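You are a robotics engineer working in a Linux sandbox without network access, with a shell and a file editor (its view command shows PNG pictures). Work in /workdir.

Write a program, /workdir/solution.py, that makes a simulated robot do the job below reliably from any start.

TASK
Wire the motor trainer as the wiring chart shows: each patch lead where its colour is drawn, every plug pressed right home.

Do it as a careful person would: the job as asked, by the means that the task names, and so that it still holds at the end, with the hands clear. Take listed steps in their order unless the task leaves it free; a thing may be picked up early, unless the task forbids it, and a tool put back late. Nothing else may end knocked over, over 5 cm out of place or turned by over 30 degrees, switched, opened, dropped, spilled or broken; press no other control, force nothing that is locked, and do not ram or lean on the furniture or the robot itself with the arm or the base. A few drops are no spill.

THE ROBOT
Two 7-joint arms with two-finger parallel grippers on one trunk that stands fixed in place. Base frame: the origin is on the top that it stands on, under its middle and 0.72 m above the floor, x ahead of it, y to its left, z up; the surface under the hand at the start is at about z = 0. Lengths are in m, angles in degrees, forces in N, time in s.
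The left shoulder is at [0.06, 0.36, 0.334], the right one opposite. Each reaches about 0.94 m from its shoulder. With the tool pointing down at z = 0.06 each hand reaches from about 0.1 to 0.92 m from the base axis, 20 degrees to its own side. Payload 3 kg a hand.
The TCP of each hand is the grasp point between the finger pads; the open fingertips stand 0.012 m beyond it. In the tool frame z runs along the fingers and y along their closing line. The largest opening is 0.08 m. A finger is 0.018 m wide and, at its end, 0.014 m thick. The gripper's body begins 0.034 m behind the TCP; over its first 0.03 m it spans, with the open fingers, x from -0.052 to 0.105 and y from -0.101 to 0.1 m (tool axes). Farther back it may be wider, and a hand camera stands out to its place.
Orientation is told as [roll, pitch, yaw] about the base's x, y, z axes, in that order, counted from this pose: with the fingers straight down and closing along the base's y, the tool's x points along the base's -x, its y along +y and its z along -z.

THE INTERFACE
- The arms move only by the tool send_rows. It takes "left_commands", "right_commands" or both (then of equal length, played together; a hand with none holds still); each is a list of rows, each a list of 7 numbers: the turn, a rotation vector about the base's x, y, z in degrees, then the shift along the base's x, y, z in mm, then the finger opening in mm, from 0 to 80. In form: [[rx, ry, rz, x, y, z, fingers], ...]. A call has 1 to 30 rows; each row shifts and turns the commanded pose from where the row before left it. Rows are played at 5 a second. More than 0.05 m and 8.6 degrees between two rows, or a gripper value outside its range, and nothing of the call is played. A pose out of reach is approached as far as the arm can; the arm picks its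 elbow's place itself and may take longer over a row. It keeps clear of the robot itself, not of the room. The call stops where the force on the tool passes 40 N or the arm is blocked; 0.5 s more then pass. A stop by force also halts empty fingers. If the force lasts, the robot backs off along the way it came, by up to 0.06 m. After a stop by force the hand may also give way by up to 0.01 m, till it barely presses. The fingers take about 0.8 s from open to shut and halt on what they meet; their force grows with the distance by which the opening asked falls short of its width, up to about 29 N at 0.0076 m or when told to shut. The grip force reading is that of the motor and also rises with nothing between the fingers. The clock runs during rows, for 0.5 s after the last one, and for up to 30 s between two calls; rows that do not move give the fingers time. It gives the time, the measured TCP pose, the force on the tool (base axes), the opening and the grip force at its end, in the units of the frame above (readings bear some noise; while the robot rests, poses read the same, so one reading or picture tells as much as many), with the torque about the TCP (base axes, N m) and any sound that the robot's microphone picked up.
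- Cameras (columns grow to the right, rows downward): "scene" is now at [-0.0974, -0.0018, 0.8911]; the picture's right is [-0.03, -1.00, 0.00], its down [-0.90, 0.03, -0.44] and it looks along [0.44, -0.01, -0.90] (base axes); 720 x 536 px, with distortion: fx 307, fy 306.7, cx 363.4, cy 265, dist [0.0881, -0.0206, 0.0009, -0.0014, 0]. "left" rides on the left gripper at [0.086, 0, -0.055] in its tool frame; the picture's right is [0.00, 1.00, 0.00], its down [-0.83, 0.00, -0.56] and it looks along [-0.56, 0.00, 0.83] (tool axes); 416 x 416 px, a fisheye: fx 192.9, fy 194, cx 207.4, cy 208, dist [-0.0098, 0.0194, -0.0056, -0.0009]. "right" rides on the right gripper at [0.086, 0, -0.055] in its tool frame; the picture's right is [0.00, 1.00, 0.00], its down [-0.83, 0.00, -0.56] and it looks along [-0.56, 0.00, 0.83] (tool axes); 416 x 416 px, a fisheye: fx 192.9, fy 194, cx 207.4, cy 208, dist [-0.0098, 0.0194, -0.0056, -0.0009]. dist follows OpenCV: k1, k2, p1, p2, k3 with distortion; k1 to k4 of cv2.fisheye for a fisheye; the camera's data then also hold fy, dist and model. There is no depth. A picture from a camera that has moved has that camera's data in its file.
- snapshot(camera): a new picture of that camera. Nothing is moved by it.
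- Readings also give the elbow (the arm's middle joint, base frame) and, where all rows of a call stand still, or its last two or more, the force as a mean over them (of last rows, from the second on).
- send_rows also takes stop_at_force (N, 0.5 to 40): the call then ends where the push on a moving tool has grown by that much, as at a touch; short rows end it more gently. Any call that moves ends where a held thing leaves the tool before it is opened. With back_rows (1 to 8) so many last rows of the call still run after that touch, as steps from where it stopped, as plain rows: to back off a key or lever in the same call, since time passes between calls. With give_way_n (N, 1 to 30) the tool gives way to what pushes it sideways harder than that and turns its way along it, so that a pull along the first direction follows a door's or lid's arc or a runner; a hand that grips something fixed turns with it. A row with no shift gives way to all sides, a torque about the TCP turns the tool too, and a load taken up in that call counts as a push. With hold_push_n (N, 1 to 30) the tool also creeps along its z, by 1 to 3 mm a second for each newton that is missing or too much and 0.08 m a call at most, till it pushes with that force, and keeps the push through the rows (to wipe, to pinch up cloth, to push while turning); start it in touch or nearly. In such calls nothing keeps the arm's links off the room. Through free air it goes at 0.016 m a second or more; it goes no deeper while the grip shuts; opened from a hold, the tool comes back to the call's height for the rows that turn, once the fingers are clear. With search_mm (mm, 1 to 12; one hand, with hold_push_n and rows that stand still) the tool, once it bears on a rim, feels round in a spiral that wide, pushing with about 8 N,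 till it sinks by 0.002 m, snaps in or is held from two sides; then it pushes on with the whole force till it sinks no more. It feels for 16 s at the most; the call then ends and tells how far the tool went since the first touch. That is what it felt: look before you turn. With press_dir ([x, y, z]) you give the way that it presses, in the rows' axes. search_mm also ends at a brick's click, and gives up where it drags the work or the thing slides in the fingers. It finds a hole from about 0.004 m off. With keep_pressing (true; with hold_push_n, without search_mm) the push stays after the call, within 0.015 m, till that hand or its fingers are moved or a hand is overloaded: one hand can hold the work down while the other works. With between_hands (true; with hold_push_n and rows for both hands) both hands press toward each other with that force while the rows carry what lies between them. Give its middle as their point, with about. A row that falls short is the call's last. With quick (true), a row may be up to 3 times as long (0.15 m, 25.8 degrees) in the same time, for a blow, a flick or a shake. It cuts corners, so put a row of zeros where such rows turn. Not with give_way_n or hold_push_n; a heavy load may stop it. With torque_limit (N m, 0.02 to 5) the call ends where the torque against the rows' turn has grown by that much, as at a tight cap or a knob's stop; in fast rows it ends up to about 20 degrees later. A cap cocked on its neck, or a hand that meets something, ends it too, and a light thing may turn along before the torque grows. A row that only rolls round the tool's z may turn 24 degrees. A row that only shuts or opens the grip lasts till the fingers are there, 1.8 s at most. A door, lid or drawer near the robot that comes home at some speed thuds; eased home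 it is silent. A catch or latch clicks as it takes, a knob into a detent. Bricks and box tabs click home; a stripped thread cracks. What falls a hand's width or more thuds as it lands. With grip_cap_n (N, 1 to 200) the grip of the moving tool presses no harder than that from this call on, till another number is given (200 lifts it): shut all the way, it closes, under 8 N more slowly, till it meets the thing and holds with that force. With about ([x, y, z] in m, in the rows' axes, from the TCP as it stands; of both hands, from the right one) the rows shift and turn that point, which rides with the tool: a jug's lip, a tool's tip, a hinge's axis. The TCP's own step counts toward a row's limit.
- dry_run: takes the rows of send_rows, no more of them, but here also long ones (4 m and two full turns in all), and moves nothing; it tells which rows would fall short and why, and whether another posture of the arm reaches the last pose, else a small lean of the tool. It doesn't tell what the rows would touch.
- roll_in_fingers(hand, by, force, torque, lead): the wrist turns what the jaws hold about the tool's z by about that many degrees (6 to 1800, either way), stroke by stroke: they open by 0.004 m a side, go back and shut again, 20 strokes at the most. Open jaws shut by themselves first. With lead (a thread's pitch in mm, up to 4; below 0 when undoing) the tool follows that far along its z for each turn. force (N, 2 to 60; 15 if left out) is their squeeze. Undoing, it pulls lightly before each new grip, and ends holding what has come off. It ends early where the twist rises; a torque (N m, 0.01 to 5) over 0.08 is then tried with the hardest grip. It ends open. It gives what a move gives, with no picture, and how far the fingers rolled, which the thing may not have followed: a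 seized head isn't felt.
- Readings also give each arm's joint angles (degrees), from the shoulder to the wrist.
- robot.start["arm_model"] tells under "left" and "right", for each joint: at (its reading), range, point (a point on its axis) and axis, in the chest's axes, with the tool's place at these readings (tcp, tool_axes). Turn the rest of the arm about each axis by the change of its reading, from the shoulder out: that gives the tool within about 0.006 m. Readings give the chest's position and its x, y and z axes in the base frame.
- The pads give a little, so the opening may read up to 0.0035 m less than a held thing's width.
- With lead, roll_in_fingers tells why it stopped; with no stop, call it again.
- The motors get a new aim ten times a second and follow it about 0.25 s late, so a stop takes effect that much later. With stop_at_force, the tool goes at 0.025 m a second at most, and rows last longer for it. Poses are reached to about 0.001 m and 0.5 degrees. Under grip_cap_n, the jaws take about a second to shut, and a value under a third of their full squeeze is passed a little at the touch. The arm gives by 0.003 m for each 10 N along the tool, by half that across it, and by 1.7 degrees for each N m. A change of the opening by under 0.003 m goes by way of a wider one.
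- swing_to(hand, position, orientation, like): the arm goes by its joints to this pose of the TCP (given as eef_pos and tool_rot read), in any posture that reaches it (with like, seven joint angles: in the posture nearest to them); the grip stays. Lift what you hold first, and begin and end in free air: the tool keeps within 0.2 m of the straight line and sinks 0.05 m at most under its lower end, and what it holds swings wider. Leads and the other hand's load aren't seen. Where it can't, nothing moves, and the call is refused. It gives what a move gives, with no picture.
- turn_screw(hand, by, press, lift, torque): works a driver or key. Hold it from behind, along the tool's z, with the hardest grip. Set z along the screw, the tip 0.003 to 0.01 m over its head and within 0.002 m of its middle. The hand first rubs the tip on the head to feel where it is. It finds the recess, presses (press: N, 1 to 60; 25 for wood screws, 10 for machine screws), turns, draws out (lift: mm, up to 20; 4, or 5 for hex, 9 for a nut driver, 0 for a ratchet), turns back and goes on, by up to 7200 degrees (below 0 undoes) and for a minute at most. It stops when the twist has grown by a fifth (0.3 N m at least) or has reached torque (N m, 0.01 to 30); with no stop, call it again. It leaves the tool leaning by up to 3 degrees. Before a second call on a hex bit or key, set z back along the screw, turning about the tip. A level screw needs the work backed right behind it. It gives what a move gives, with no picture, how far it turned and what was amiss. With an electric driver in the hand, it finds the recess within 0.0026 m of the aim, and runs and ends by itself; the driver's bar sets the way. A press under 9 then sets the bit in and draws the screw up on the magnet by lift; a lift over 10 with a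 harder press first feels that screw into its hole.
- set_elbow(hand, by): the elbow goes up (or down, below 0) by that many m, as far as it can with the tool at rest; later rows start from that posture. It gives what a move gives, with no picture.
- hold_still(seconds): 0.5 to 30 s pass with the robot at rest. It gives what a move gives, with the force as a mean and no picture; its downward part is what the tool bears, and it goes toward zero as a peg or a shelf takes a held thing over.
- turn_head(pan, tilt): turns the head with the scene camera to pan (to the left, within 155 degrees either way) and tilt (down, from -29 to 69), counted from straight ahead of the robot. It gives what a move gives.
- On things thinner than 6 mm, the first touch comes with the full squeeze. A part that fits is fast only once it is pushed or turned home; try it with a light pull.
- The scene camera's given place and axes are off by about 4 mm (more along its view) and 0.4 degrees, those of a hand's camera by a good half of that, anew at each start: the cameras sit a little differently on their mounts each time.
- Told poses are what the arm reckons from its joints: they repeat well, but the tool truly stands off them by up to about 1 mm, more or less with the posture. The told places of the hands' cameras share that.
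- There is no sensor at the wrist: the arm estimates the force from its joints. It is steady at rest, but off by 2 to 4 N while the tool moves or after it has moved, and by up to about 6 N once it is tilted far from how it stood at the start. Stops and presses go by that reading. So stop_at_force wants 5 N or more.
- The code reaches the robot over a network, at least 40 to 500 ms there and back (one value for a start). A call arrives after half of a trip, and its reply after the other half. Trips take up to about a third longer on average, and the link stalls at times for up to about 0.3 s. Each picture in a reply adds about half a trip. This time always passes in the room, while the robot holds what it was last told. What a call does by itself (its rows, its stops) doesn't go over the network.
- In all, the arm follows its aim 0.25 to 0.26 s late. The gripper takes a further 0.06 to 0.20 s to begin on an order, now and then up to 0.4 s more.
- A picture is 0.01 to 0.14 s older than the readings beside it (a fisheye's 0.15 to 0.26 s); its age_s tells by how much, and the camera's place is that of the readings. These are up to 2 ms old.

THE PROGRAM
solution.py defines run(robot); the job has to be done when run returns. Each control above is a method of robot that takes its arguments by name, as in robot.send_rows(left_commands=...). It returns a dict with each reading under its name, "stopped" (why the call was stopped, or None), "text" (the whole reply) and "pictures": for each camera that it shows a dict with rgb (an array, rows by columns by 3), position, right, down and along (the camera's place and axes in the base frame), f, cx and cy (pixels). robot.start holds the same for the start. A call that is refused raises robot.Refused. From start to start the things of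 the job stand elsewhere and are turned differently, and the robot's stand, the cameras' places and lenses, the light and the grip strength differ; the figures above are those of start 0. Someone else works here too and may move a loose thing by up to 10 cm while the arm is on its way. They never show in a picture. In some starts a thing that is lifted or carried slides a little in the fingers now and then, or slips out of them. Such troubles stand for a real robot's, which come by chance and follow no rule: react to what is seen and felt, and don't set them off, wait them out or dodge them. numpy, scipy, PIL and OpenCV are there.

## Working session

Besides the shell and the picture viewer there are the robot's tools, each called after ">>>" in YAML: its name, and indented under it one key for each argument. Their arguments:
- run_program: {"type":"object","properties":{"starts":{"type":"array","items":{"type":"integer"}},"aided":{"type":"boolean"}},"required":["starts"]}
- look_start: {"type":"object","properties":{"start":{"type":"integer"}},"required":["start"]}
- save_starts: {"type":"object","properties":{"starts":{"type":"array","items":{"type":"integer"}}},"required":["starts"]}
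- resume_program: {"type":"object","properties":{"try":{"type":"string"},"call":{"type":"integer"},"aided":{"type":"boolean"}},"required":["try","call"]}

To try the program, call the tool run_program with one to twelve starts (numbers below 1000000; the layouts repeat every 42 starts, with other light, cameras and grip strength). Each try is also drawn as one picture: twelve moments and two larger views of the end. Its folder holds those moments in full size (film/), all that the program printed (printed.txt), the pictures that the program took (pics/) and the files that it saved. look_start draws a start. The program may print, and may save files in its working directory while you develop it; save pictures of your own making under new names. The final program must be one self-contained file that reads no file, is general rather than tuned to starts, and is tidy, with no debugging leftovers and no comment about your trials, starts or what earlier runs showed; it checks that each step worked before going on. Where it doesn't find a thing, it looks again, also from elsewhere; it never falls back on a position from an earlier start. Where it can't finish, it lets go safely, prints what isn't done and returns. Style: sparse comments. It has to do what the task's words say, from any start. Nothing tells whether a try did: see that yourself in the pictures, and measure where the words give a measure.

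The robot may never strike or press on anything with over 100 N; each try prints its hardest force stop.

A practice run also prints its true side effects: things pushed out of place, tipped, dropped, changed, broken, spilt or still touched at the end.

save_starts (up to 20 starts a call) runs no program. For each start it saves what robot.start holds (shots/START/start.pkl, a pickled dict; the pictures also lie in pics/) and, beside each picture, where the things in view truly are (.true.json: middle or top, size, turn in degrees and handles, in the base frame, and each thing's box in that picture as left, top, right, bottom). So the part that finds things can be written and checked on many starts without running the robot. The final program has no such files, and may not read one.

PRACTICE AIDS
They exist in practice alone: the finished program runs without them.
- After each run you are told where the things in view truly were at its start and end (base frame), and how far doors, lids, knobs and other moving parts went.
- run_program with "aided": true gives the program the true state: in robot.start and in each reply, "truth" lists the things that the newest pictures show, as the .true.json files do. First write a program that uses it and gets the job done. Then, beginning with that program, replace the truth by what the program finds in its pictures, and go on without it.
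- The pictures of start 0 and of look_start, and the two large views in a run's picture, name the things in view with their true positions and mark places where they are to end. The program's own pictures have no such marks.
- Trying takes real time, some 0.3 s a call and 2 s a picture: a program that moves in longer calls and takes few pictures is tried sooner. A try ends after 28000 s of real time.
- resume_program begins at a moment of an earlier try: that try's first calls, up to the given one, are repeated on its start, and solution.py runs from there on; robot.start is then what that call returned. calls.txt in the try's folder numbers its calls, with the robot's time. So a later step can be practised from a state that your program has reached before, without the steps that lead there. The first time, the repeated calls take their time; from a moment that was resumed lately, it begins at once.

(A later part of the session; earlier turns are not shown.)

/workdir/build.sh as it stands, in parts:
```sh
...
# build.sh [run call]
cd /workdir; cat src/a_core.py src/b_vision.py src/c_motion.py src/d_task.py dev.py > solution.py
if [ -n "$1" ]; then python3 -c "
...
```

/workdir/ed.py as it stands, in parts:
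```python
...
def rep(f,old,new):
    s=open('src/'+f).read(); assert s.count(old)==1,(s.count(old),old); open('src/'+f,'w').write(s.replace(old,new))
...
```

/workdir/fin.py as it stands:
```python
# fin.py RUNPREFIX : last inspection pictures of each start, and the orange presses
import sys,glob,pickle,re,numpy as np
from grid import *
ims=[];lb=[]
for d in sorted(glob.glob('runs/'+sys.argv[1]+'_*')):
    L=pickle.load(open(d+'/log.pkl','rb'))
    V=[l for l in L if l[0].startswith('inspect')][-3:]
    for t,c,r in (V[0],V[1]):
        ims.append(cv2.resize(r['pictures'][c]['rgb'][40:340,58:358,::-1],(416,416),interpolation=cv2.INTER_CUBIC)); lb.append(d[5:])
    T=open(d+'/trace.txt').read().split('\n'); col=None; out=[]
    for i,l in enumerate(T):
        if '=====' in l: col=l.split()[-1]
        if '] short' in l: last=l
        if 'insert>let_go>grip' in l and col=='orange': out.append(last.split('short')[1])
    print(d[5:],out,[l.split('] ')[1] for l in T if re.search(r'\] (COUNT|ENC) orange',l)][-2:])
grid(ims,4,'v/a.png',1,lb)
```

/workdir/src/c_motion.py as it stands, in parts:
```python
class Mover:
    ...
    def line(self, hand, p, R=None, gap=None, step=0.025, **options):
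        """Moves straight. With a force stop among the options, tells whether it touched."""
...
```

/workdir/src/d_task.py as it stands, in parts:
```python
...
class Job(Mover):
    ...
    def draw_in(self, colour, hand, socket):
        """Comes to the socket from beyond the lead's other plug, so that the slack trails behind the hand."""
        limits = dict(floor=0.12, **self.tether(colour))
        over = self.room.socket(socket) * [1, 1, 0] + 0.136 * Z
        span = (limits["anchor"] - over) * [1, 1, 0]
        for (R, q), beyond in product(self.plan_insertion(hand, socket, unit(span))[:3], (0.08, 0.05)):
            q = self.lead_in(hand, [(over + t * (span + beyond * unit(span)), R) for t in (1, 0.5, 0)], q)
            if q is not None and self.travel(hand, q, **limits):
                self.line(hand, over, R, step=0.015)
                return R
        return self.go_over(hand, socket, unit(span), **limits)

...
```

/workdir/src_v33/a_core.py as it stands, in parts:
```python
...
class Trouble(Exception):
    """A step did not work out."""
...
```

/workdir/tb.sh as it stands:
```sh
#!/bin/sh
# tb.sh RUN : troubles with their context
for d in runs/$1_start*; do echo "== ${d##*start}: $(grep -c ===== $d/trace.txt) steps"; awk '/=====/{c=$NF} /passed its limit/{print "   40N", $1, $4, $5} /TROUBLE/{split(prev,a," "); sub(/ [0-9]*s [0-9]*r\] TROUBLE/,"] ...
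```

View /workdir/v/a.png

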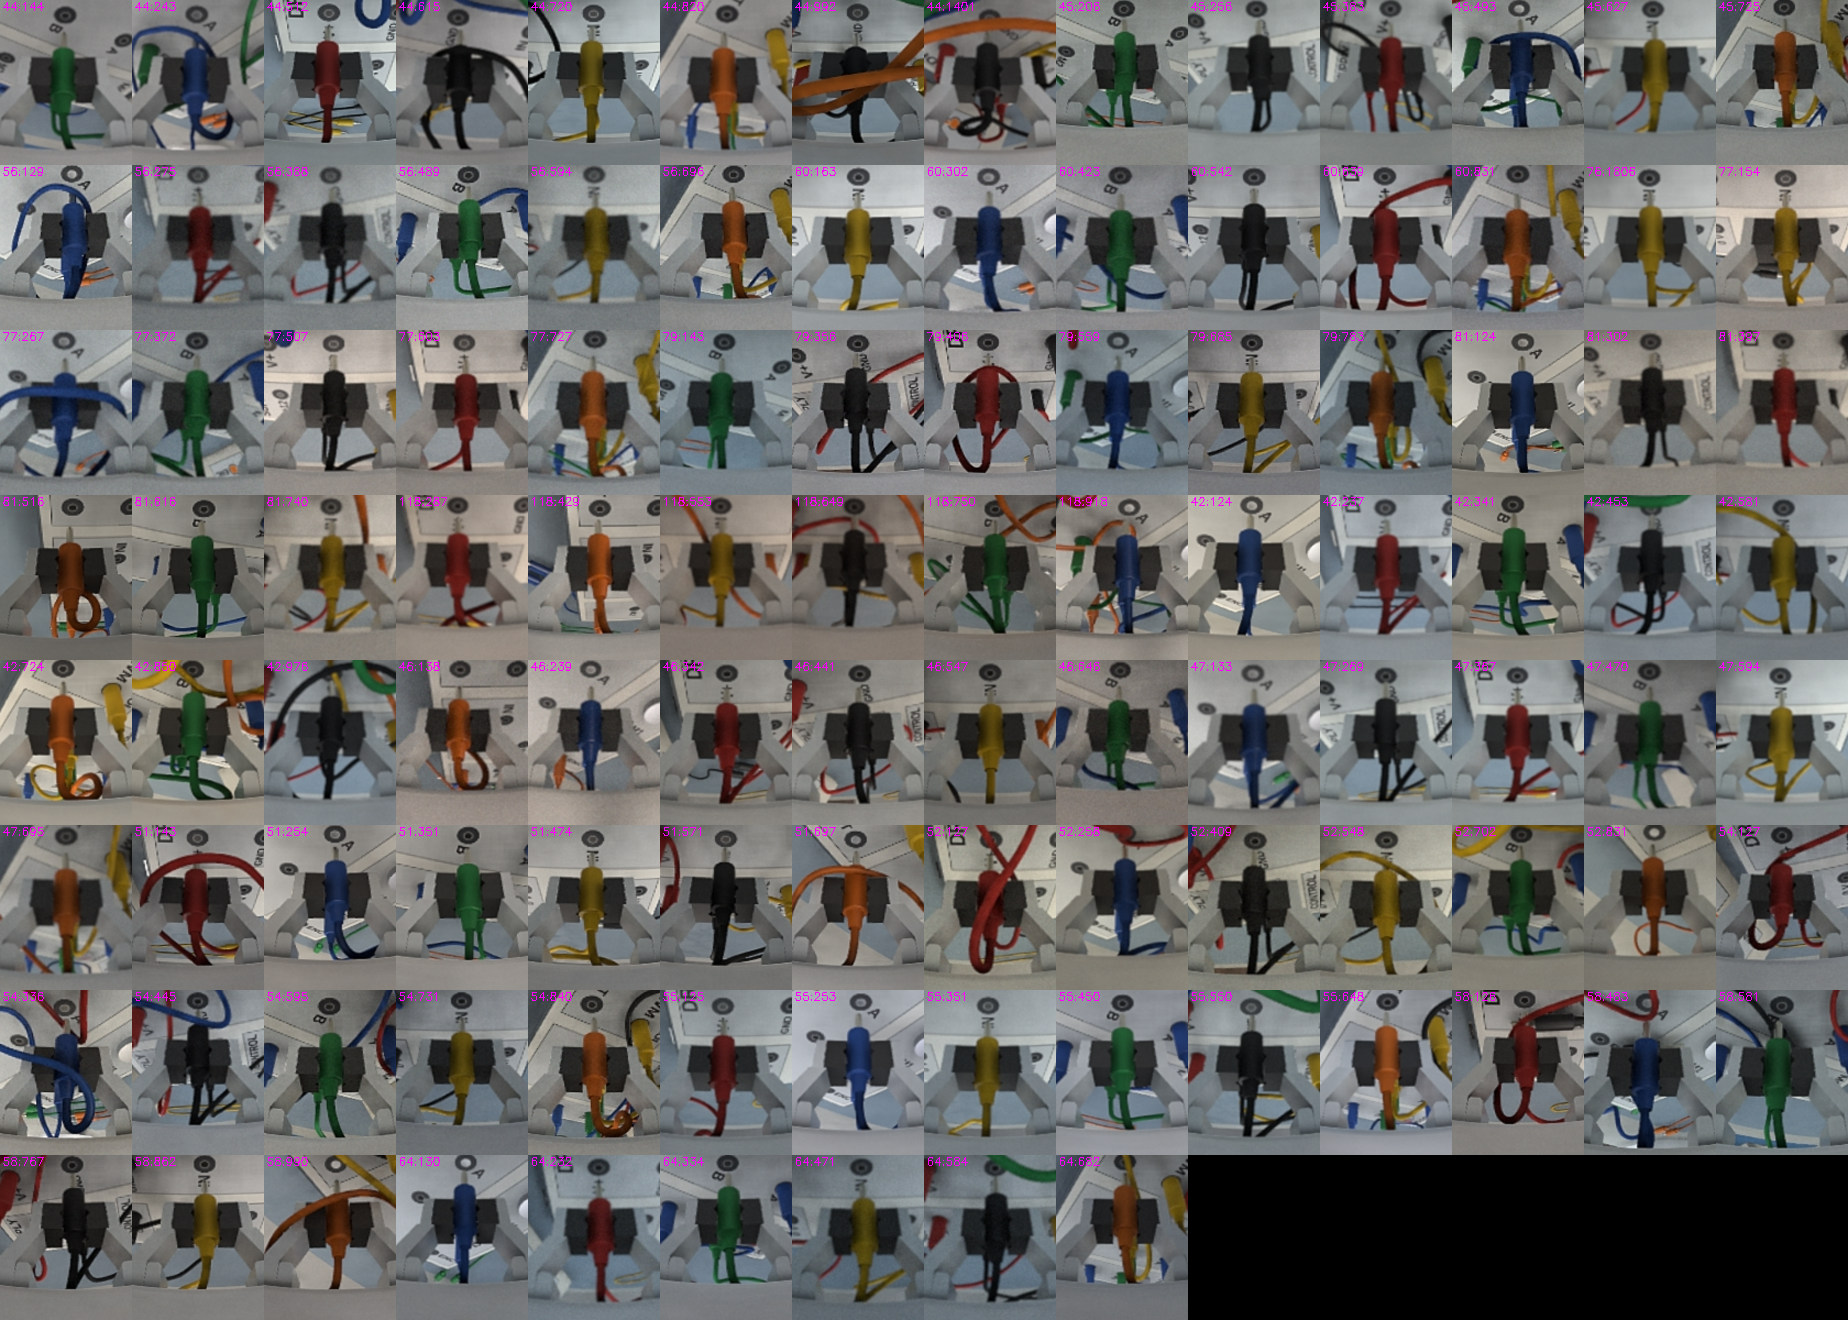

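```bash
cd /workdir && cat > /tmp/e5.py <<'EOF'
from ed import *
rep('d_task.py','''                self.line(hand, over, R, step=0.015)
                return R
''','''                if self.line(hand, over, R, stop_at_force=15):
                    raise Trouble(f"the {colour} cord is caught")
                return R
''')
EOF
python3 - < /tmp/e5.py; ./build.sh; cp -r src src_v34
```

```text
(no output)
```

>>> run_program:
  starts: [63,66,67,68,69,80,84,90,70,71,73,74]

```text
start 63: the program ran to its end; ended at 1348 s after 714 calls; force stops 0; side effects: none; picture: runs/050_start63/film.png
truly, at the start (base frame, m): red patch lead middle [0.261, 0.023, 0.034]; red banana plug middle [0.206, 0.087, 0.006], turned -119.0 degrees; red banana plug middle [0.191, 0.061, 0.006], turned -119.0 degrees; black patch lead middle [0.317, 0.243, 0.003]; black banana plug middle [0.224, 0.239, 0.006], turned -78.0 degrees; black banana plug middle [0.23, 0.21, 0.006], turned -78.0 degrees; yellow patch lead middle [0.472, 0.408, 0.002]; yellow banana plug middle [0.388, 0.368, 0.006], turned -56.0 degrees; yellow banana plug middle [0.405, 0.343, 0.006], turned -56.0 degrees; blue patch lead middle [0.243, -0.109, 0.003]; blue banana plug middle [0.165, -0.055, 0.006], turned -99.0 degrees; blue banana plug middle [0.161, -0.085, 0.006], turned -99.0 degrees; green patch lead middle [0.321, -0.21, 0.003]; green banana plug middle [0.228, -0.201, 0.006], turned -86.0 degrees; green banana plug middle [0.23, -0.231, 0.006], turned -86.0 degrees; orange patch lead middle [0.265, -0.292, 0.002]
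truly, at the end (base frame, m): red patch lead middle [0.431, 0.104, 0.069]; red banana plug middle [0.425, 0.098, 0.045], turned 0.0 degrees; red banana plug middle [0.425, 0.042, 0.045], turned -90.0 degrees; black patch lead middle [0.364, 0.105, 0.063]; black banana plug middle [0.381, 0.042, 0.045], turned -105.0 degrees; black banana plug middle [0.387, 0.098, 0.045], turned 0.0 degrees; yellow patch lead middle [0.37, 0.09, 0.083]; yellow banana plug middle [0.329, 0.042, 0.045], turned -43.0 degrees; yellow banana plug middle [0.329, 0.098, 0.045], turned -75.0 degrees; blue patch lead middle [0.349, -0.064, 0.09]; blue banana plug middle [0.403, -0.002, 0.045], turned 46.0 degrees; blue banana plug middle [0.337, -0.064, 0.045], turned -165.0 degrees; green patch lead middle [0.352, -0.068, 0.065]; green banana plug middle [0.381, -0.064, 0.045], turned 180.0 degrees; green banana plug middle [0.355, -0.002, 0.045], turned -58.0 degrees; orange patch lead middle [0.345, 0.003, 0.091]

start 66: the program ran to its end; ended at 1568 s after 792 calls; force stops 0; side effects: none; picture: runs/050_start66/film.png
truly, at the start (base frame, m): red patch lead middle [0.314, 0.187, 0.003]; red banana plug middle [0.22, 0.191, 0.006], turned -83.0 degrees; red banana plug middle [0.224, 0.161, 0.006], turned -83.0 degrees; black patch lead middle [0.304, 0.292, 0.003]; black banana plug middle [0.21, 0.283, 0.006], turned -58.0 degrees; black banana plug middle [0.226, 0.258, 0.006], turned -58.0 degrees; yellow patch lead middle [0.428, 0.314, 0.003]; yellow banana plug middle [0.341, 0.346, 0.006], turned -103.0 degrees; yellow banana plug middle [0.334, 0.317, 0.006], turned -103.0 degrees; blue patch lead middle [0.449, -0.168, 0.003]; blue banana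 plug middle [0.356, -0.158, 0.006], turned -87.0 degrees; blue banana plug middle [0.358, -0.188, 0.006], turned -87.0 degrees; green patch lead middle [0.342, -0.21, 0.003]; green banana plug middle [0.271, -0.147, 0.006], turned -119.0 degrees; green banana plug middle [0.256, -0.174, 0.006], turned -119.0 degrees; orange patch lead middle [0.494, -0.377, 0.002]
truly, at the end (base frame, m): red patch lead middle [0.413, 0.105, 0.063]; red banana plug middle [0.425, 0.042, 0.045], turned -135.0 degrees; red banana plug middle [0.425, 0.098, 0.045], turned -2.0 degrees; black patch lead middle [0.384, 0.112, 0.067]; black banana plug middle [0.381, 0.042, 0.045], turned -88.0 degrees; black banana plug middle [0.387, 0.098, 0.045], turned 1.0 degrees; yellow patch lead middle [0.31, 0.056, 0.064]; yellow banana plug middle [0.329, 0.098, 0.045], turned 180.0 degrees; yellow banana plug middle [0.329, 0.042, 0.045], turned -132.0 degrees; blue patch lead middle [0.396, -0.06, 0.069]; blue banana plug middle [0.337, -0.064, 0.045], turned -105.0 degrees; blue banana plug middle [0.403, -0.002, 0.045], turned -179.0 degrees; green patch lead middle [0.362, -0.019, 0.064]; green banana plug middle [0.355, -0.002, 0.045], turned -145.0 degrees; green banana plug middle [0.381, -0.064, 0.045], turned -165.0 degrees; orange patch lead middle [0.348, -0.014, 0.078]

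start 67: the program ran to its end; ended at 1854 s after 945 calls; force stops 0; side effects: none; picture: runs/050_start67/film.png
truly, at the start (base frame, m): red patch lead middle [0.47, 0.19, 0.003]; red banana plug middle [0.384, 0.22, 0.006], turned -99.0 degrees; red banana plug middle [0.38, 0.191, 0.006], turned -99.0 degrees; black patch lead middle [0.243, 0.198, 0.003]; black banana plug middle [0.151, 0.181, 0.006], turned -70.0 degrees; black banana plug middle [0.162, 0.153, 0.006], turned -70.0 degrees; yellow patch lead middle [0.314, 0.258, 0.003]; yellow banana plug middle [0.245, 0.322, 0.006], turned -124.0 degrees; yellow banana plug middle [0.229, 0.297, 0.006], turned -124.0 degrees; blue patch lead middle [0.308, -0.135, 0.003]; blue banana plug middle [0.214, -0.136, 0.006], turned -77.0 degrees; blue banana plug middle [0.221, -0.165, 0.006], turned -77.0 degrees; green patch lead middle [0.39, -0.184, 0.003]; green banana plug middle [0.297, -0.194, 0.006], turned -75.0 degrees; green banana plug middle [0.304, -0.223, 0.006], turned -75.0 degrees; orange patch lead middle [0.32, -0.241, 0.002]
truly, at the end (base frame, m): red patch lead middle [0.413, 0.109, 0.06]; red banana plug middle [0.425, 0.042, 0.045], turned -93.0 degrees; red banana plug middle [0.425, 0.098, 0.045], turned 15.0 degrees; black patch lead middle [0.357, 0.091, 0.095]; black banana plug middle [0.387, 0.098, 0.045], turned -1.0 degrees; black banana plug middle [0.381, 0.042, 0.045], turned -13.0 degrees; yellow patch lead middle [0.315, 0.111, 0.065]; yellow banana plug middle [0.329, 0.042, 0.045], turned -56.0 degrees; yellow banana plug middle [0.329, 0.098, 0.045], turned 0.0 degrees; blue patch lead middle [0.393, -0.067, 0.063]; blue banana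 plug middle [0.403, -0.002, 0.045], turned -137.0 degrees; green patch lead middle [0.353, -0.068, 0.064]; green banana plug middle [0.381, -0.064, 0.045], turned -165.0 degrees; green banana plug middle [0.355, -0.002, 0.045], turned -60.0 degrees; orange patch lead middle [0.335, 0.011, 0.067]; orange banana plug middle [0.293, -0.064, 0.045], turned -165.0 degrees
no room to take the black plug
the black plug was missed
the black plug was not taken over
the black plug is not where it was

start 68: the program ran to its end; ended at 1451 s after 799 calls; force stops 0; side effects: none; picture: runs/050_start68/film.png
truly, at the start (base frame, m): red patch lead middle [0.226, 0.117, 0.003]; red banana plug middle [0.154, 0.082, 0.006], turned -80.0 degrees; red banana plug middle [0.159, 0.052, 0.006], turned -80.0 degrees; black patch lead middle [0.271, 0.234, 0.003]; black banana plug middle [0.178, 0.22, 0.006], turned -72.0 degrees; black banana plug middle [0.187, 0.192, 0.006], turned -72.0 degrees; yellow patch lead middle [0.417, 0.332, 0.003]; yellow banana plug middle [0.324, 0.323, 0.006], turned -75.0 degrees; yellow banana plug middle [0.332, 0.294, 0.006], turned -75.0 degrees; blue patch lead middle [0.465, -0.164, 0.003]; blue banana plug middle [0.378, -0.151, 0.006], turned -97.0 degrees; blue banana plug middle [0.374, -0.181, 0.006], turned -97.0 degrees; green patch lead middle [0.297, -0.125, 0.005]; green banana plug middle [0.209, -0.099, 0.006], turned -71.0 degrees; green banana plug middle [0.219, -0.127, 0.006], turned -71.0 degrees; orange patch lead middle [0.431, -0.253, 0.002]
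truly, at the end (base frame, m): red patch lead middle [0.423, 0.095, 0.063]; red banana plug middle [0.425, 0.098, 0.045], turned 146.0 degrees; red banana plug middle [0.425, 0.042, 0.045], turned 133.0 degrees; black patch lead middle [0.379, 0.112, 0.064]; black banana plug middle [0.381, 0.042, 0.045], turned -105.0 degrees; black banana plug middle [0.387, 0.098, 0.045], turned -15.0 degrees; yellow patch lead middle [0.355, 0.108, 0.074]; yellow banana plug middle [0.329, 0.042, 0.045], turned -70.0 degrees; yellow banana plug middle [0.329, 0.098, 0.045], turned 0.0 degrees; blue patch lead middle [0.4, -0.023, 0.084]; blue banana plug middle [0.403, -0.002, 0.045], turned 69.0 degrees; blue banana plug middle [0.337, -0.064, 0.045], turned -163.0 degrees; green patch lead middle [0.381, -0.016, 0.074]; green banana plug middle [0.355, -0.002, 0.045], turned -108.0 degrees; green banana plug middle [0.381, -0.064, 0.045], turned -179.0 degrees; orange patch lead middle [0.348, 0.009, 0.089]

start 69: the program ran to its end; ended at 1885 s after 985 calls; force stops 0; side effects: none; picture: runs/050_start69/film.png
truly, at the start (base frame, m): red patch lead middle [0.223, 0.244, 0.003]; red banana plug middle [0.129, 0.242, 0.006], turned -79.0 degrees; red banana plug middle [0.135, 0.213, 0.006], turned -79.0 degrees; black patch lead middle [0.304, 0.273, 0.004]; black banana plug middle [0.211, 0.275, 0.006], turned -82.0 degrees; black banana plug middle [0.214, 0.245, 0.006], turned -81.0 degrees; yellow patch lead middle [0.366, 0.354, 0.003]; yellow banana plug middle [0.273, 0.366, 0.006], turned -89.0 degrees; yellow banana plug middle [0.274, 0.336, 0.006], turned -89.0 degrees; blue patch lead middle [0.181, -0.015, 0.003]; blue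 banana plug middle [0.117, 0.042, 0.006], turned -86.0 degrees; blue banana plug middle [0.119, 0.012, 0.006], turned -86.0 degrees; green patch lead middle [0.182, -0.093, 0.003]; green banana plug middle [0.088, -0.1, 0.006], turned -72.0 degrees; green banana plug middle [0.097, -0.129, 0.006], turned -72.0 degrees; orange patch lead middle [0.355, -0.305, 0.002]
truly, at the end (base frame, m): red patch lead middle [0.363, 0.116, 0.069]; red banana plug middle [0.375, 0.092, 0.045], turned -180.0 degrees; red banana plug middle [0.375, 0.148, 0.045], turned 178.0 degrees; black patch lead middle [0.33, 0.087, 0.064]; black banana plug middle [0.331, 0.092, 0.045], turned -84.0 degrees; black banana plug middle [0.337, 0.148, 0.045], turned -59.0 degrees; yellow patch lead middle [0.237, 0.12, 0.059]; yellow banana plug middle [0.279, 0.092, 0.045], turned 2.0 degrees; yellow banana plug middle [0.279, 0.148, 0.045], turned -164.0 degrees; blue patch lead middle [0.345, 0.021, 0.073]; blue banana plug middle [0.353, 0.048, 0.045], turned 74.0 degrees; blue banana plug middle [0.287, -0.014, 0.045], turned -164.0 degrees; green patch lead middle [0.364, 0.025, 0.084]; green banana plug middle [0.331, -0.014, 0.045], turned -120.0 degrees; green banana plug middle [0.305, 0.048, 0.045], turned -47.0 degrees; orange patch lead middle [0.201, 0.063, 0.064]
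no room to take the green plug

start 80: the program ran to its end; ended at 1599 s after 884 calls; force stops 0; side effects: none; picture: runs/050_start80/film.png
truly, at the start (base frame, m): red patch lead middle [0.394, 0.26, 0.003]; red banana plug middle [0.301, 0.272, 0.006], turned -87.0 degrees; red banana plug middle [0.302, 0.242, 0.006], turned -87.0 degrees; black patch lead middle [0.212, 0.204, 0.003]; black banana plug middle [0.13, 0.213, 0.006], turned -109.0 degrees; black banana plug middle [0.12, 0.185, 0.006], turned -109.0 degrees; yellow patch lead middle [0.364, 0.377, 0.003]; yellow banana plug middle [0.28, 0.417, 0.006], turned -107.0 degrees; yellow banana plug middle [0.271, 0.388, 0.006], turned -107.0 degrees; blue patch lead middle [0.208, -0.056, 0.003]; blue banana plug middle [0.149, 0.012, 0.006], turned -100.0 degrees; blue banana plug middle [0.143, -0.018, 0.006], turned -100.0 degrees; green patch lead middle [0.253, -0.116, 0.003]; green banana plug middle [0.16, -0.129, 0.006], turned -53.0 degrees; green banana plug middle [0.178, -0.153, 0.006], turned -53.0 degrees; orange patch lead middle [0.475, -0.257, 0.002]
truly, at the end (base frame, m): red patch lead middle [0.403, 0.154, 0.084]; red banana plug middle [0.375, 0.148, 0.045], turned 0.0 degrees; red banana plug middle [0.375, 0.092, 0.045], turned 0.0 degrees; black patch lead middle [0.362, 0.115, 0.076]; black banana plug middle [0.331, 0.092, 0.045], turned 103.0 degrees; black banana plug middle [0.337, 0.148, 0.045], turned -1.0 degrees; yellow patch lead middle [0.286, 0.107, 0.06]; yellow banana plug middle [0.279, 0.092, 0.045], turned -26.0 degrees; yellow banana plug middle [0.279, 0.148, 0.045], turned -92.0 degrees; blue patch lead middle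 [0.317, 0.026, 0.068]; blue banana plug middle [0.287, -0.014, 0.045], turned -136.0 degrees; blue banana plug middle [0.353, 0.048, 0.045], turned 87.0 degrees; green patch lead middle [0.305, -0.029, 0.089]; green banana plug middle [0.331, -0.014, 0.045], turned -148.0 degrees; orange patch lead middle [0.28, 0.033, 0.079]; orange banana plug middle [0.243, -0.014, 0.045], turned -165.0 degrees
the fingers met something beside the yellow plug

start 84: the program ran to its end; ended at 1308 s after 744 calls; force stops 0; side effects: none; picture: runs/050_start84/film.png
truly, at the start (base frame, m): red patch lead middle [0.308, 0.2, 0.004]; red banana plug middle [0.213, 0.205, 0.006], turned -77.0 degrees; red banana plug middle [0.22, 0.176, 0.006], turned -77.0 degrees; black patch lead middle [0.439, 0.251, 0.003]; black banana plug middle [0.346, 0.259, 0.006], turned -85.0 degrees; black banana plug middle [0.348, 0.229, 0.006], turned -85.0 degrees; yellow patch lead middle [0.28, 0.226, 0.003]; yellow banana plug middle [0.212, 0.289, 0.006], turned -124.0 degrees; yellow banana plug middle [0.195, 0.264, 0.006], turned -124.0 degrees; blue patch lead middle [0.291, -0.125, 0.003]; blue banana plug middle [0.205, -0.088, 0.006], turned -87.0 degrees; blue banana plug middle [0.207, -0.118, 0.006], turned -87.0 degrees; green patch lead middle [0.464, -0.223, 0.003]; green banana plug middle [0.376, -0.189, 0.006], turned -102.0 degrees; green banana plug middle [0.37, -0.218, 0.006], turned -102.0 degrees; orange patch lead middle [0.39, -0.275, 0.002]
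truly, at the end (base frame, m): red patch lead middle [0.41, 0.108, 0.064]; red banana plug middle [0.425, 0.042, 0.045], turned -90.0 degrees; red banana plug middle [0.425, 0.098, 0.045], turned 15.0 degrees; black patch lead middle [0.382, 0.054, 0.067]; black banana plug middle [0.387, 0.098, 0.045], turned 0.0 degrees; black banana plug middle [0.381, 0.042, 0.045], turned -22.0 degrees; yellow patch lead middle [0.363, 0.098, 0.08]; yellow banana plug middle [0.329, 0.042, 0.045], turned -47.0 degrees; yellow banana plug middle [0.329, 0.098, 0.045], turned 0.0 degrees; blue patch lead middle [0.389, -0.019, 0.071]; blue banana plug middle [0.403, -0.002, 0.045], turned 144.0 degrees; blue banana plug middle [0.337, -0.064, 0.046], turned 177.0 degrees; green patch lead middle [0.412, -0.025, 0.088]; green banana plug middle [0.381, -0.064, 0.045], turned -73.0 degrees; green banana plug middle [0.355, -0.002, 0.045], turned -59.0 degrees; orange patch lead middle [0.348, -0.007, 0.096]

start 90: the program ran to its end; ended at 1719 s after 965 calls; force stops 0; side effects: none; picture: runs/050_start90/film.png
truly, at the start (base frame, m): red patch lead middle [0.248, 0.217, 0.022]; red banana plug middle [0.17, 0.177, 0.006], turned -57.0 degrees; red banana plug middle [0.186, 0.152, 0.006], turned -57.0 degrees; black patch lead middle [0.354, 0.296, 0.003]; black banana plug middle [0.27, 0.338, 0.006], turned -107.0 degrees; black banana plug middle [0.261, 0.309, 0.006], turned -107.0 degrees; yellow patch lead middle [0.404, 0.373, 0.003]; yellow banana plug middle [0.323, 0.419, 0.006], turned -110.0 degrees; yellow banana plug middle [0.313, 0.391, 0.006], turned -110.0 degrees; blue patch lead middle [0.296, -0.033, 0.003]; blue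 banana plug middle [0.203, -0.022, 0.006], turned -86.0 degrees; blue banana plug middle [0.205, -0.052, 0.006], turned -86.0 degrees; green patch lead middle [0.434, -0.107, 0.003]; green banana plug middle [0.34, -0.106, 0.006], turned -82.0 degrees; green banana plug middle [0.345, -0.136, 0.006], turned -82.0 degrees; orange patch lead middle [0.442, -0.261, 0.002]
truly, at the end (base frame, m): red patch lead middle [0.409, 0.208, 0.072]; red banana plug middle [0.425, 0.142, 0.045], turned 122.0 degrees; red banana plug middle [0.425, 0.198, 0.045], turned 134.0 degrees; black patch lead middle [0.411, 0.203, 0.058]; black banana plug middle [0.381, 0.142, 0.045], turned -72.0 degrees; black banana plug middle [0.387, 0.198, 0.045], turned 15.0 degrees; yellow patch lead middle [0.318, 0.206, 0.073]; yellow banana plug middle [0.329, 0.198, 0.045], turned -33.0 degrees; yellow banana plug middle [0.329, 0.142, 0.045], turned -91.0 degrees; blue patch lead middle [0.378, 0.074, 0.062]; blue banana plug middle [0.337, 0.036, 0.045], turned -149.0 degrees; blue banana plug middle [0.403, 0.098, 0.045], turned -145.0 degrees; green patch lead middle [0.411, 0.07, 0.074]; green banana plug middle [0.381, 0.036, 0.045], turned -74.0 degrees; green banana plug middle [0.355, 0.098, 0.045], turned -148.0 degrees; orange patch lead middle [0.28, 0.102, 0.06]
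the fingers met something beside the red plug
the red plug was missed
the fingers met something beside the red plug

start 70: the program ran to its end; ended at 2054 s after 1066 calls; force stops 1, the hardest at 40 N; side effects: none; picture: runs/050_start70/film.png
truly, at the start (base frame, m): red patch lead middle [0.293, 0.183, 0.004]; red banana plug middle [0.2, 0.156, 0.006], turned -69.0 degrees; red banana plug middle [0.22, 0.132, 0.006], turned -68.0 degrees; black patch lead middle [0.284, 0.208, 0.004]; black banana plug middle [0.201, 0.255, 0.006], turned -109.0 degrees; black banana plug middle [0.193, 0.221, 0.006], turned -109.0 degrees; yellow patch lead middle [0.353, 0.298, 0.003]; yellow banana plug middle [0.276, 0.35, 0.006], turned -115.0 degrees; yellow banana plug middle [0.263, 0.323, 0.006], turned -115.0 degrees; blue patch lead middle [0.437, -0.132, 0.003]; blue banana plug middle [0.343, -0.146, 0.006], turned -62.0 degrees; blue banana plug middle [0.357, -0.173, 0.006], turned -62.0 degrees; green patch lead middle [0.266, -0.115, 0.003]; green banana plug middle [0.185, -0.092, 0.006], turned -54.0 degrees; green banana plug middle [0.202, -0.116, 0.006], turned -54.0 degrees; orange patch lead middle [0.276, -0.25, 0.002]
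truly, at the end (base frame, m): red patch lead middle [0.395, 0.102, 0.063]; red banana plug middle [0.425, 0.042, 0.045], turned -90.0 degrees; red banana plug middle [0.425, 0.098, 0.045], turned 72.0 degrees; black patch lead middle [0.368, 0.076, 0.067]; black banana plug middle [0.381, 0.042, 0.045], turned -103.0 degrees; black banana plug middle [0.387, 0.098, 0.045], turned -163.0 degrees; yellow patch lead middle [0.334, 0.111, 0.086]; yellow banana plug middle [0.329, 0.098, 0.045], turned 0.0 degrees; yellow banana plug middle [0.329, 0.042, 0.045], turned 0.0 degrees; blue patch lead middle [0.355, -0.057, 0.07]; blue banana plug middle [0.403, -0.002, 0.045], turned 122.0 degrees; blue banana plug middle [0.337, -0.064, 0.045], turned -92.0 degrees; green patch lead middle [0.344, -0.037, 0.059]; green banana plug middle [0.355, -0.002, 0.045], turned 61.0 degrees; green banana plug middle [0.381, -0.064, 0.046], turned -169.0 degrees; orange patch lead middle [0.35, -0.022, 0.086]
the left arm did not get where it was sent
the plug in socket 0 V was missed

start 71: the program ran to its end; ended at 1494 s after 729 calls; force stops 0; side effects: none; picture: runs/050_start71/film.png
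truly, at the start (base frame, m): red patch lead middle [0.261, 0.155, 0.028]; red banana plug middle [0.178, 0.13, 0.006], turned -64.0 degrees; red banana plug middle [0.191, 0.103, 0.006], turned -64.0 degrees; black patch lead middle [0.302, 0.175, 0.003]; black banana plug middle [0.212, 0.2, 0.006], turned -96.0 degrees; black banana plug middle [0.209, 0.17, 0.006], turned -96.0 degrees; yellow patch lead middle [0.341, 0.305, 0.003]; yellow banana plug middle [0.268, 0.363, 0.006], turned -119.0 degrees; yellow banana plug middle [0.253, 0.337, 0.006], turned -119.0 degrees; blue patch lead middle [0.234, -0.119, 0.003]; blue banana plug middle [0.164, -0.058, 0.006], turned -122.0 degrees; blue banana plug middle [0.148, -0.083, 0.006], turned -122.0 degrees; green patch lead middle [0.488, -0.24, 0.003]; green banana plug middle [0.403, -0.202, 0.006], turned -105.0 degrees; green banana plug middle [0.395, -0.231, 0.006], turned -105.0 degrees; orange patch lead middle [0.523, -0.287, 0.002]
truly, at the end (base frame, m): red patch lead middle [0.396, 0.06, 0.063]; red banana plug middle [0.425, 0.098, 0.045], turned 2.0 degrees; red banana plug middle [0.425, 0.042, 0.045], turned 139.0 degrees; black patch lead middle [0.426, 0.088, 0.086]; black banana plug middle [0.381, 0.042, 0.045], turned -107.0 degrees; black banana plug middle [0.387, 0.098, 0.045], turned 0.0 degrees; yellow patch lead middle [0.354, 0.111, 0.076]; yellow banana plug middle [0.329, 0.042, 0.045], turned -88.0 degrees; yellow banana plug middle [0.329, 0.098, 0.045], turned 0.0 degrees; blue patch lead middle [0.388, -0.067, 0.086]; blue banana plug middle [0.337, -0.064, 0.045], turned -166.0 degrees; blue banana plug middle [0.403, -0.002, 0.045], turned -164.0 degrees; green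 patch lead middle [0.385, -0.072, 0.074]; green banana plug middle [0.381, -0.064, 0.045], turned -150.0 degrees; green banana plug middle [0.355, -0.002, 0.045], turned -74.0 degrees; orange patch lead middle [0.329, -0.022, 0.09]

start 73: the program ran to its end; ended at 1301 s after 695 calls; force stops 0; side effects: none; picture: runs/050_start73/film.png
truly, at the start (base frame, m): red patch lead middle [0.272, 0.158, 0.005]; red banana plug middle [0.197, 0.131, 0.006], turned -86.0 degrees; red banana plug middle [0.199, 0.102, 0.006], turned -86.0 degrees; black patch lead middle [0.265, 0.187, 0.003]; black banana plug middle [0.184, 0.234, 0.006], turned -111.0 degrees; black banana plug middle [0.174, 0.206, 0.006], turned -111.0 degrees; yellow patch lead middle [0.322, 0.362, 0.003]; yellow banana plug middle [0.238, 0.322, 0.006], turned -55.0 degrees; yellow banana plug middle [0.255, 0.297, 0.006], turned -55.0 degrees; blue patch lead middle [0.245, -0.113, 0.003]; blue banana plug middle [0.178, -0.046, 0.006], turned -119.0 degrees; blue banana plug middle [0.164, -0.073, 0.006], turned -119.0 degrees; green patch lead middle [0.457, -0.216, 0.003]; green banana plug middle [0.364, -0.207, 0.006], turned -87.0 degrees; green banana plug middle [0.366, -0.236, 0.006], turned -87.0 degrees; orange patch lead middle [0.365, -0.267, 0.002]
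truly, at the end (base frame, m): red patch lead middle [0.431, 0.053, 0.066]; red banana plug middle [0.425, 0.098, 0.045], turned 15.0 degrees; red banana plug middle [0.425, 0.042, 0.045], turned -18.0 degrees; black patch lead middle [0.357, 0.106, 0.086]; black banana plug middle [0.381, 0.042, 0.045], turned -90.0 degrees; black banana plug middle [0.387, 0.098, 0.045], turned 0.0 degrees; yellow patch lead middle [0.365, 0.094, 0.079]; yellow banana plug middle [0.329, 0.042, 0.045], turned -90.0 degrees; yellow banana plug middle [0.329, 0.098, 0.045], turned -1.0 degrees; blue patch lead middle [0.371, -0.053, 0.095]; blue banana plug middle [0.337, -0.064, 0.045], turned -180.0 degrees; blue banana plug middle [0.403, -0.002, 0.045], turned -149.0 degrees; green patch lead middle [0.412, -0.024, 0.086]; green banana plug middle [0.381, -0.064, 0.045], turned -75.0 degrees; green banana plug middle [0.355, -0.002, 0.045], turned -61.0 degrees; orange patch lead middle [0.267, -0.017, 0.049]

start 74: the program ran to its end; ended at 1570 s after 897 calls; force stops 0; side effects: none; picture: runs/050_start74/film.png
truly, at the start (base frame, m): red patch lead middle [0.25, 0.107, 0.005]; red banana plug middle [0.204, 0.086, 0.006], turned -108.0 degrees; red banana plug middle [0.195, 0.057, 0.006], turned -108.0 degrees; black patch lead middle [0.347, 0.222, 0.004]; black banana plug middle [0.265, 0.267, 0.006], turned -110.0 degrees; black banana plug middle [0.255, 0.238, 0.006], turned -109.0 degrees; yellow patch lead middle [0.265, 0.235, 0.003]; yellow banana plug middle [0.172, 0.242, 0.006], turned -85.0 degrees; yellow banana plug middle [0.175, 0.212, 0.006], turned -85.0 degrees; blue patch lead middle [0.397, -0.151, 0.003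]; blue banana plug middle [0.305, -0.135, 0.006], turned -91.0 degrees; blue banana plug middle [0.305, -0.165, 0.006], turned -91.0 degrees; green patch lead middle [0.223, -0.171, 0.003]; green banana plug middle [0.159, -0.103, 0.006], turned -128.0 degrees; green banana plug middle [0.141, -0.127, 0.006], turned -128.0 degrees; orange patch lead middle [0.306, -0.293, 0.002]
truly, at the end (base frame, m): red patch lead middle [0.394, 0.079, 0.064]; red banana plug middle [0.425, 0.098, 0.045], turned 1.0 degrees; red banana plug middle [0.425, 0.042, 0.046], turned -21.0 degrees; black patch lead middle [0.402, 0.047, 0.065]; black banana plug middle [0.387, 0.098, 0.046], turned -24.0 degrees; black banana plug middle [0.381, 0.042, 0.045], turned -18.0 degrees; yellow patch lead middle [0.315, 0.109, 0.064]; yellow banana plug middle [0.329, 0.042, 0.045], turned -68.0 degrees; yellow banana plug middle [0.329, 0.098, 0.045], turned 0.0 degrees; blue patch lead middle [0.362, -0.056, 0.071]; blue banana plug middle [0.403, -0.002, 0.045], turned 45.0 degrees; blue banana plug middle [0.337, -0.064, 0.045], turned -166.0 degrees; green patch lead middle [0.4, -0.062, 0.069]; green banana plug middle [0.381, -0.064, 0.045], turned -166.0 degrees; green banana plug middle [0.355, -0.002, 0.045], turned -76.0 degrees; orange patch lead middle [0.355, -0.001, 0.074]
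something holds the left hand back
```

```bash
cd /workdir && python3 fin.py 050 && sh tb.sh 050 | head -80; cat final.sh; wc -l src/*.py
```

```text
050_start63 [' [ 0.001  -0.0004  0.0001] True', ' [-0.0006 -0.0009  0.0004] True'] ['COUNT orange 0.0 3 1.0', 'ENC orange 0.0 1 1.0']
050_start66 [' [-0.0011  0.0009  0.0002] True', ' [-0.0009  0.0014  0.0001] True'] ['COUNT orange 0.0 2 1.0', 'ENC orange 0.0 2 1.0']
050_start67 [' [0.001 0.    0.   ] True', ' [-0.0014 -0.0035  0.0003] True'] ['COUNT orange 0.0 2 1.0', 'ENC orange 0.0 2 1.0']
050_start68 [' [-0.0006  0.      0.0005] True', ' [-0.0005 -0.0008  0.0002] True'] ['COUNT orange 0.0 2 1.0', 'ENC orange 0.0 2 1.0']
050_start69 [' [-0.0017  0.0007  0.    ] True', ' [-0.0003  0.0005  0.0003] True'] ['COUNT orange 0.0 2 0.75', 'ENC orange 0.0 1 1.0']
050_start70 [' [0.     0.0003 0.    ] True', ' [ 0.0012 -0.0015  0.0002] True'] ['COUNT orange 0.0 2 1.0', 'ENC orange 0.0 2 1.0']
050_start71 [' [-0.0013 -0.0001 -0.0002] True', ' [-0.0008 -0.0009  0.0001] True'] ['ENC orange 0.0 2 1.0', 'COUNT orange 0.0 2 1.0']
050_start73 [' [-0.0001  0.      0.0001] True', ' [-0.0005 -0.0017 -0.0001] True'] ['COUNT orange 0.0 2 1.0', 'ENC orange 0.0 1 1.0']
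050_start74 [' [-0.0009  0.0003  0.0005] True', ' [0.001  0.0014 0.0002] True'] ['COUNT orange 0.0 2 1.0', 'ENC orange 0.0 2 1.0']
050_start80 [' [-0.0012  0.0009  0.0001] True', ' [-0.      0.0011  0.    ] True'] ['ENC orange 0.0 2 1.0', 'COUNT orange 0.0 2 1.0']
050_start84 [' [-0.001   0.0007  0.    ] True', ' [0.0002 0.     0.0005] True'] ['ENC orange 0.0 2 1.0', 'COUNT orange 0.0 2 1.0']
050_start90 [' [-0.0003 -0.     -0.0001] True', ' [0.0003 0.     0.0003] True'] ['COUNT orange 0.0 2 1.0', 'ENC orange 0.0 1 1.0']
== 63: 14 steps
== 66: 15 steps
== 67: 21 steps
black [367] no room to take the black plug < snap
black [589] the black plug was missed < drag_by_cord>pick>grip
black [836] the black plug was not taken over < hand_over>grip
black [875] the black plug is not where it was < snap
== 68: 14 steps
== 69: 19 steps
green [408] no room to take the green plug < snap
== 70: 16 steps
   40N [533 insert>sweep>through l
red [533] the left arm did not get where it was sent < insert>sweep>through
orange [978] the plug in socket 0 V was missed < press_again>take_seated>grip
== 71: 13 steps
== 73: 13 steps
== 74: 15 steps
black [334] something holds the left hand back < insert>let_go>ease
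== 80: 17 steps
yellow [520] the fingers met something beside the yellow plug < pick>line
== 84: 13 steps
== 90: 20 steps
red [372] the fingers met something beside the red plug < pick>line
red [396] the red plug was missed < pick>grip
red [419] the fingers met something beside the red plug < pick>line
#!/bin/sh
cd /workdir; cat src/a_core.py src/b_vision.py src/c_motion.py src/d_task.py | grep -v '^ *note(' > solution.py
python3 -m py_compile solution.py; cp solution.py final_copy.py; wc -l solution.py; grep -c "note(" solution.py
   256 src/a_core.py
   489 src/b_vision.py
   283 src/c_motion.py
   956 src/d_task.py
  1984 total
```

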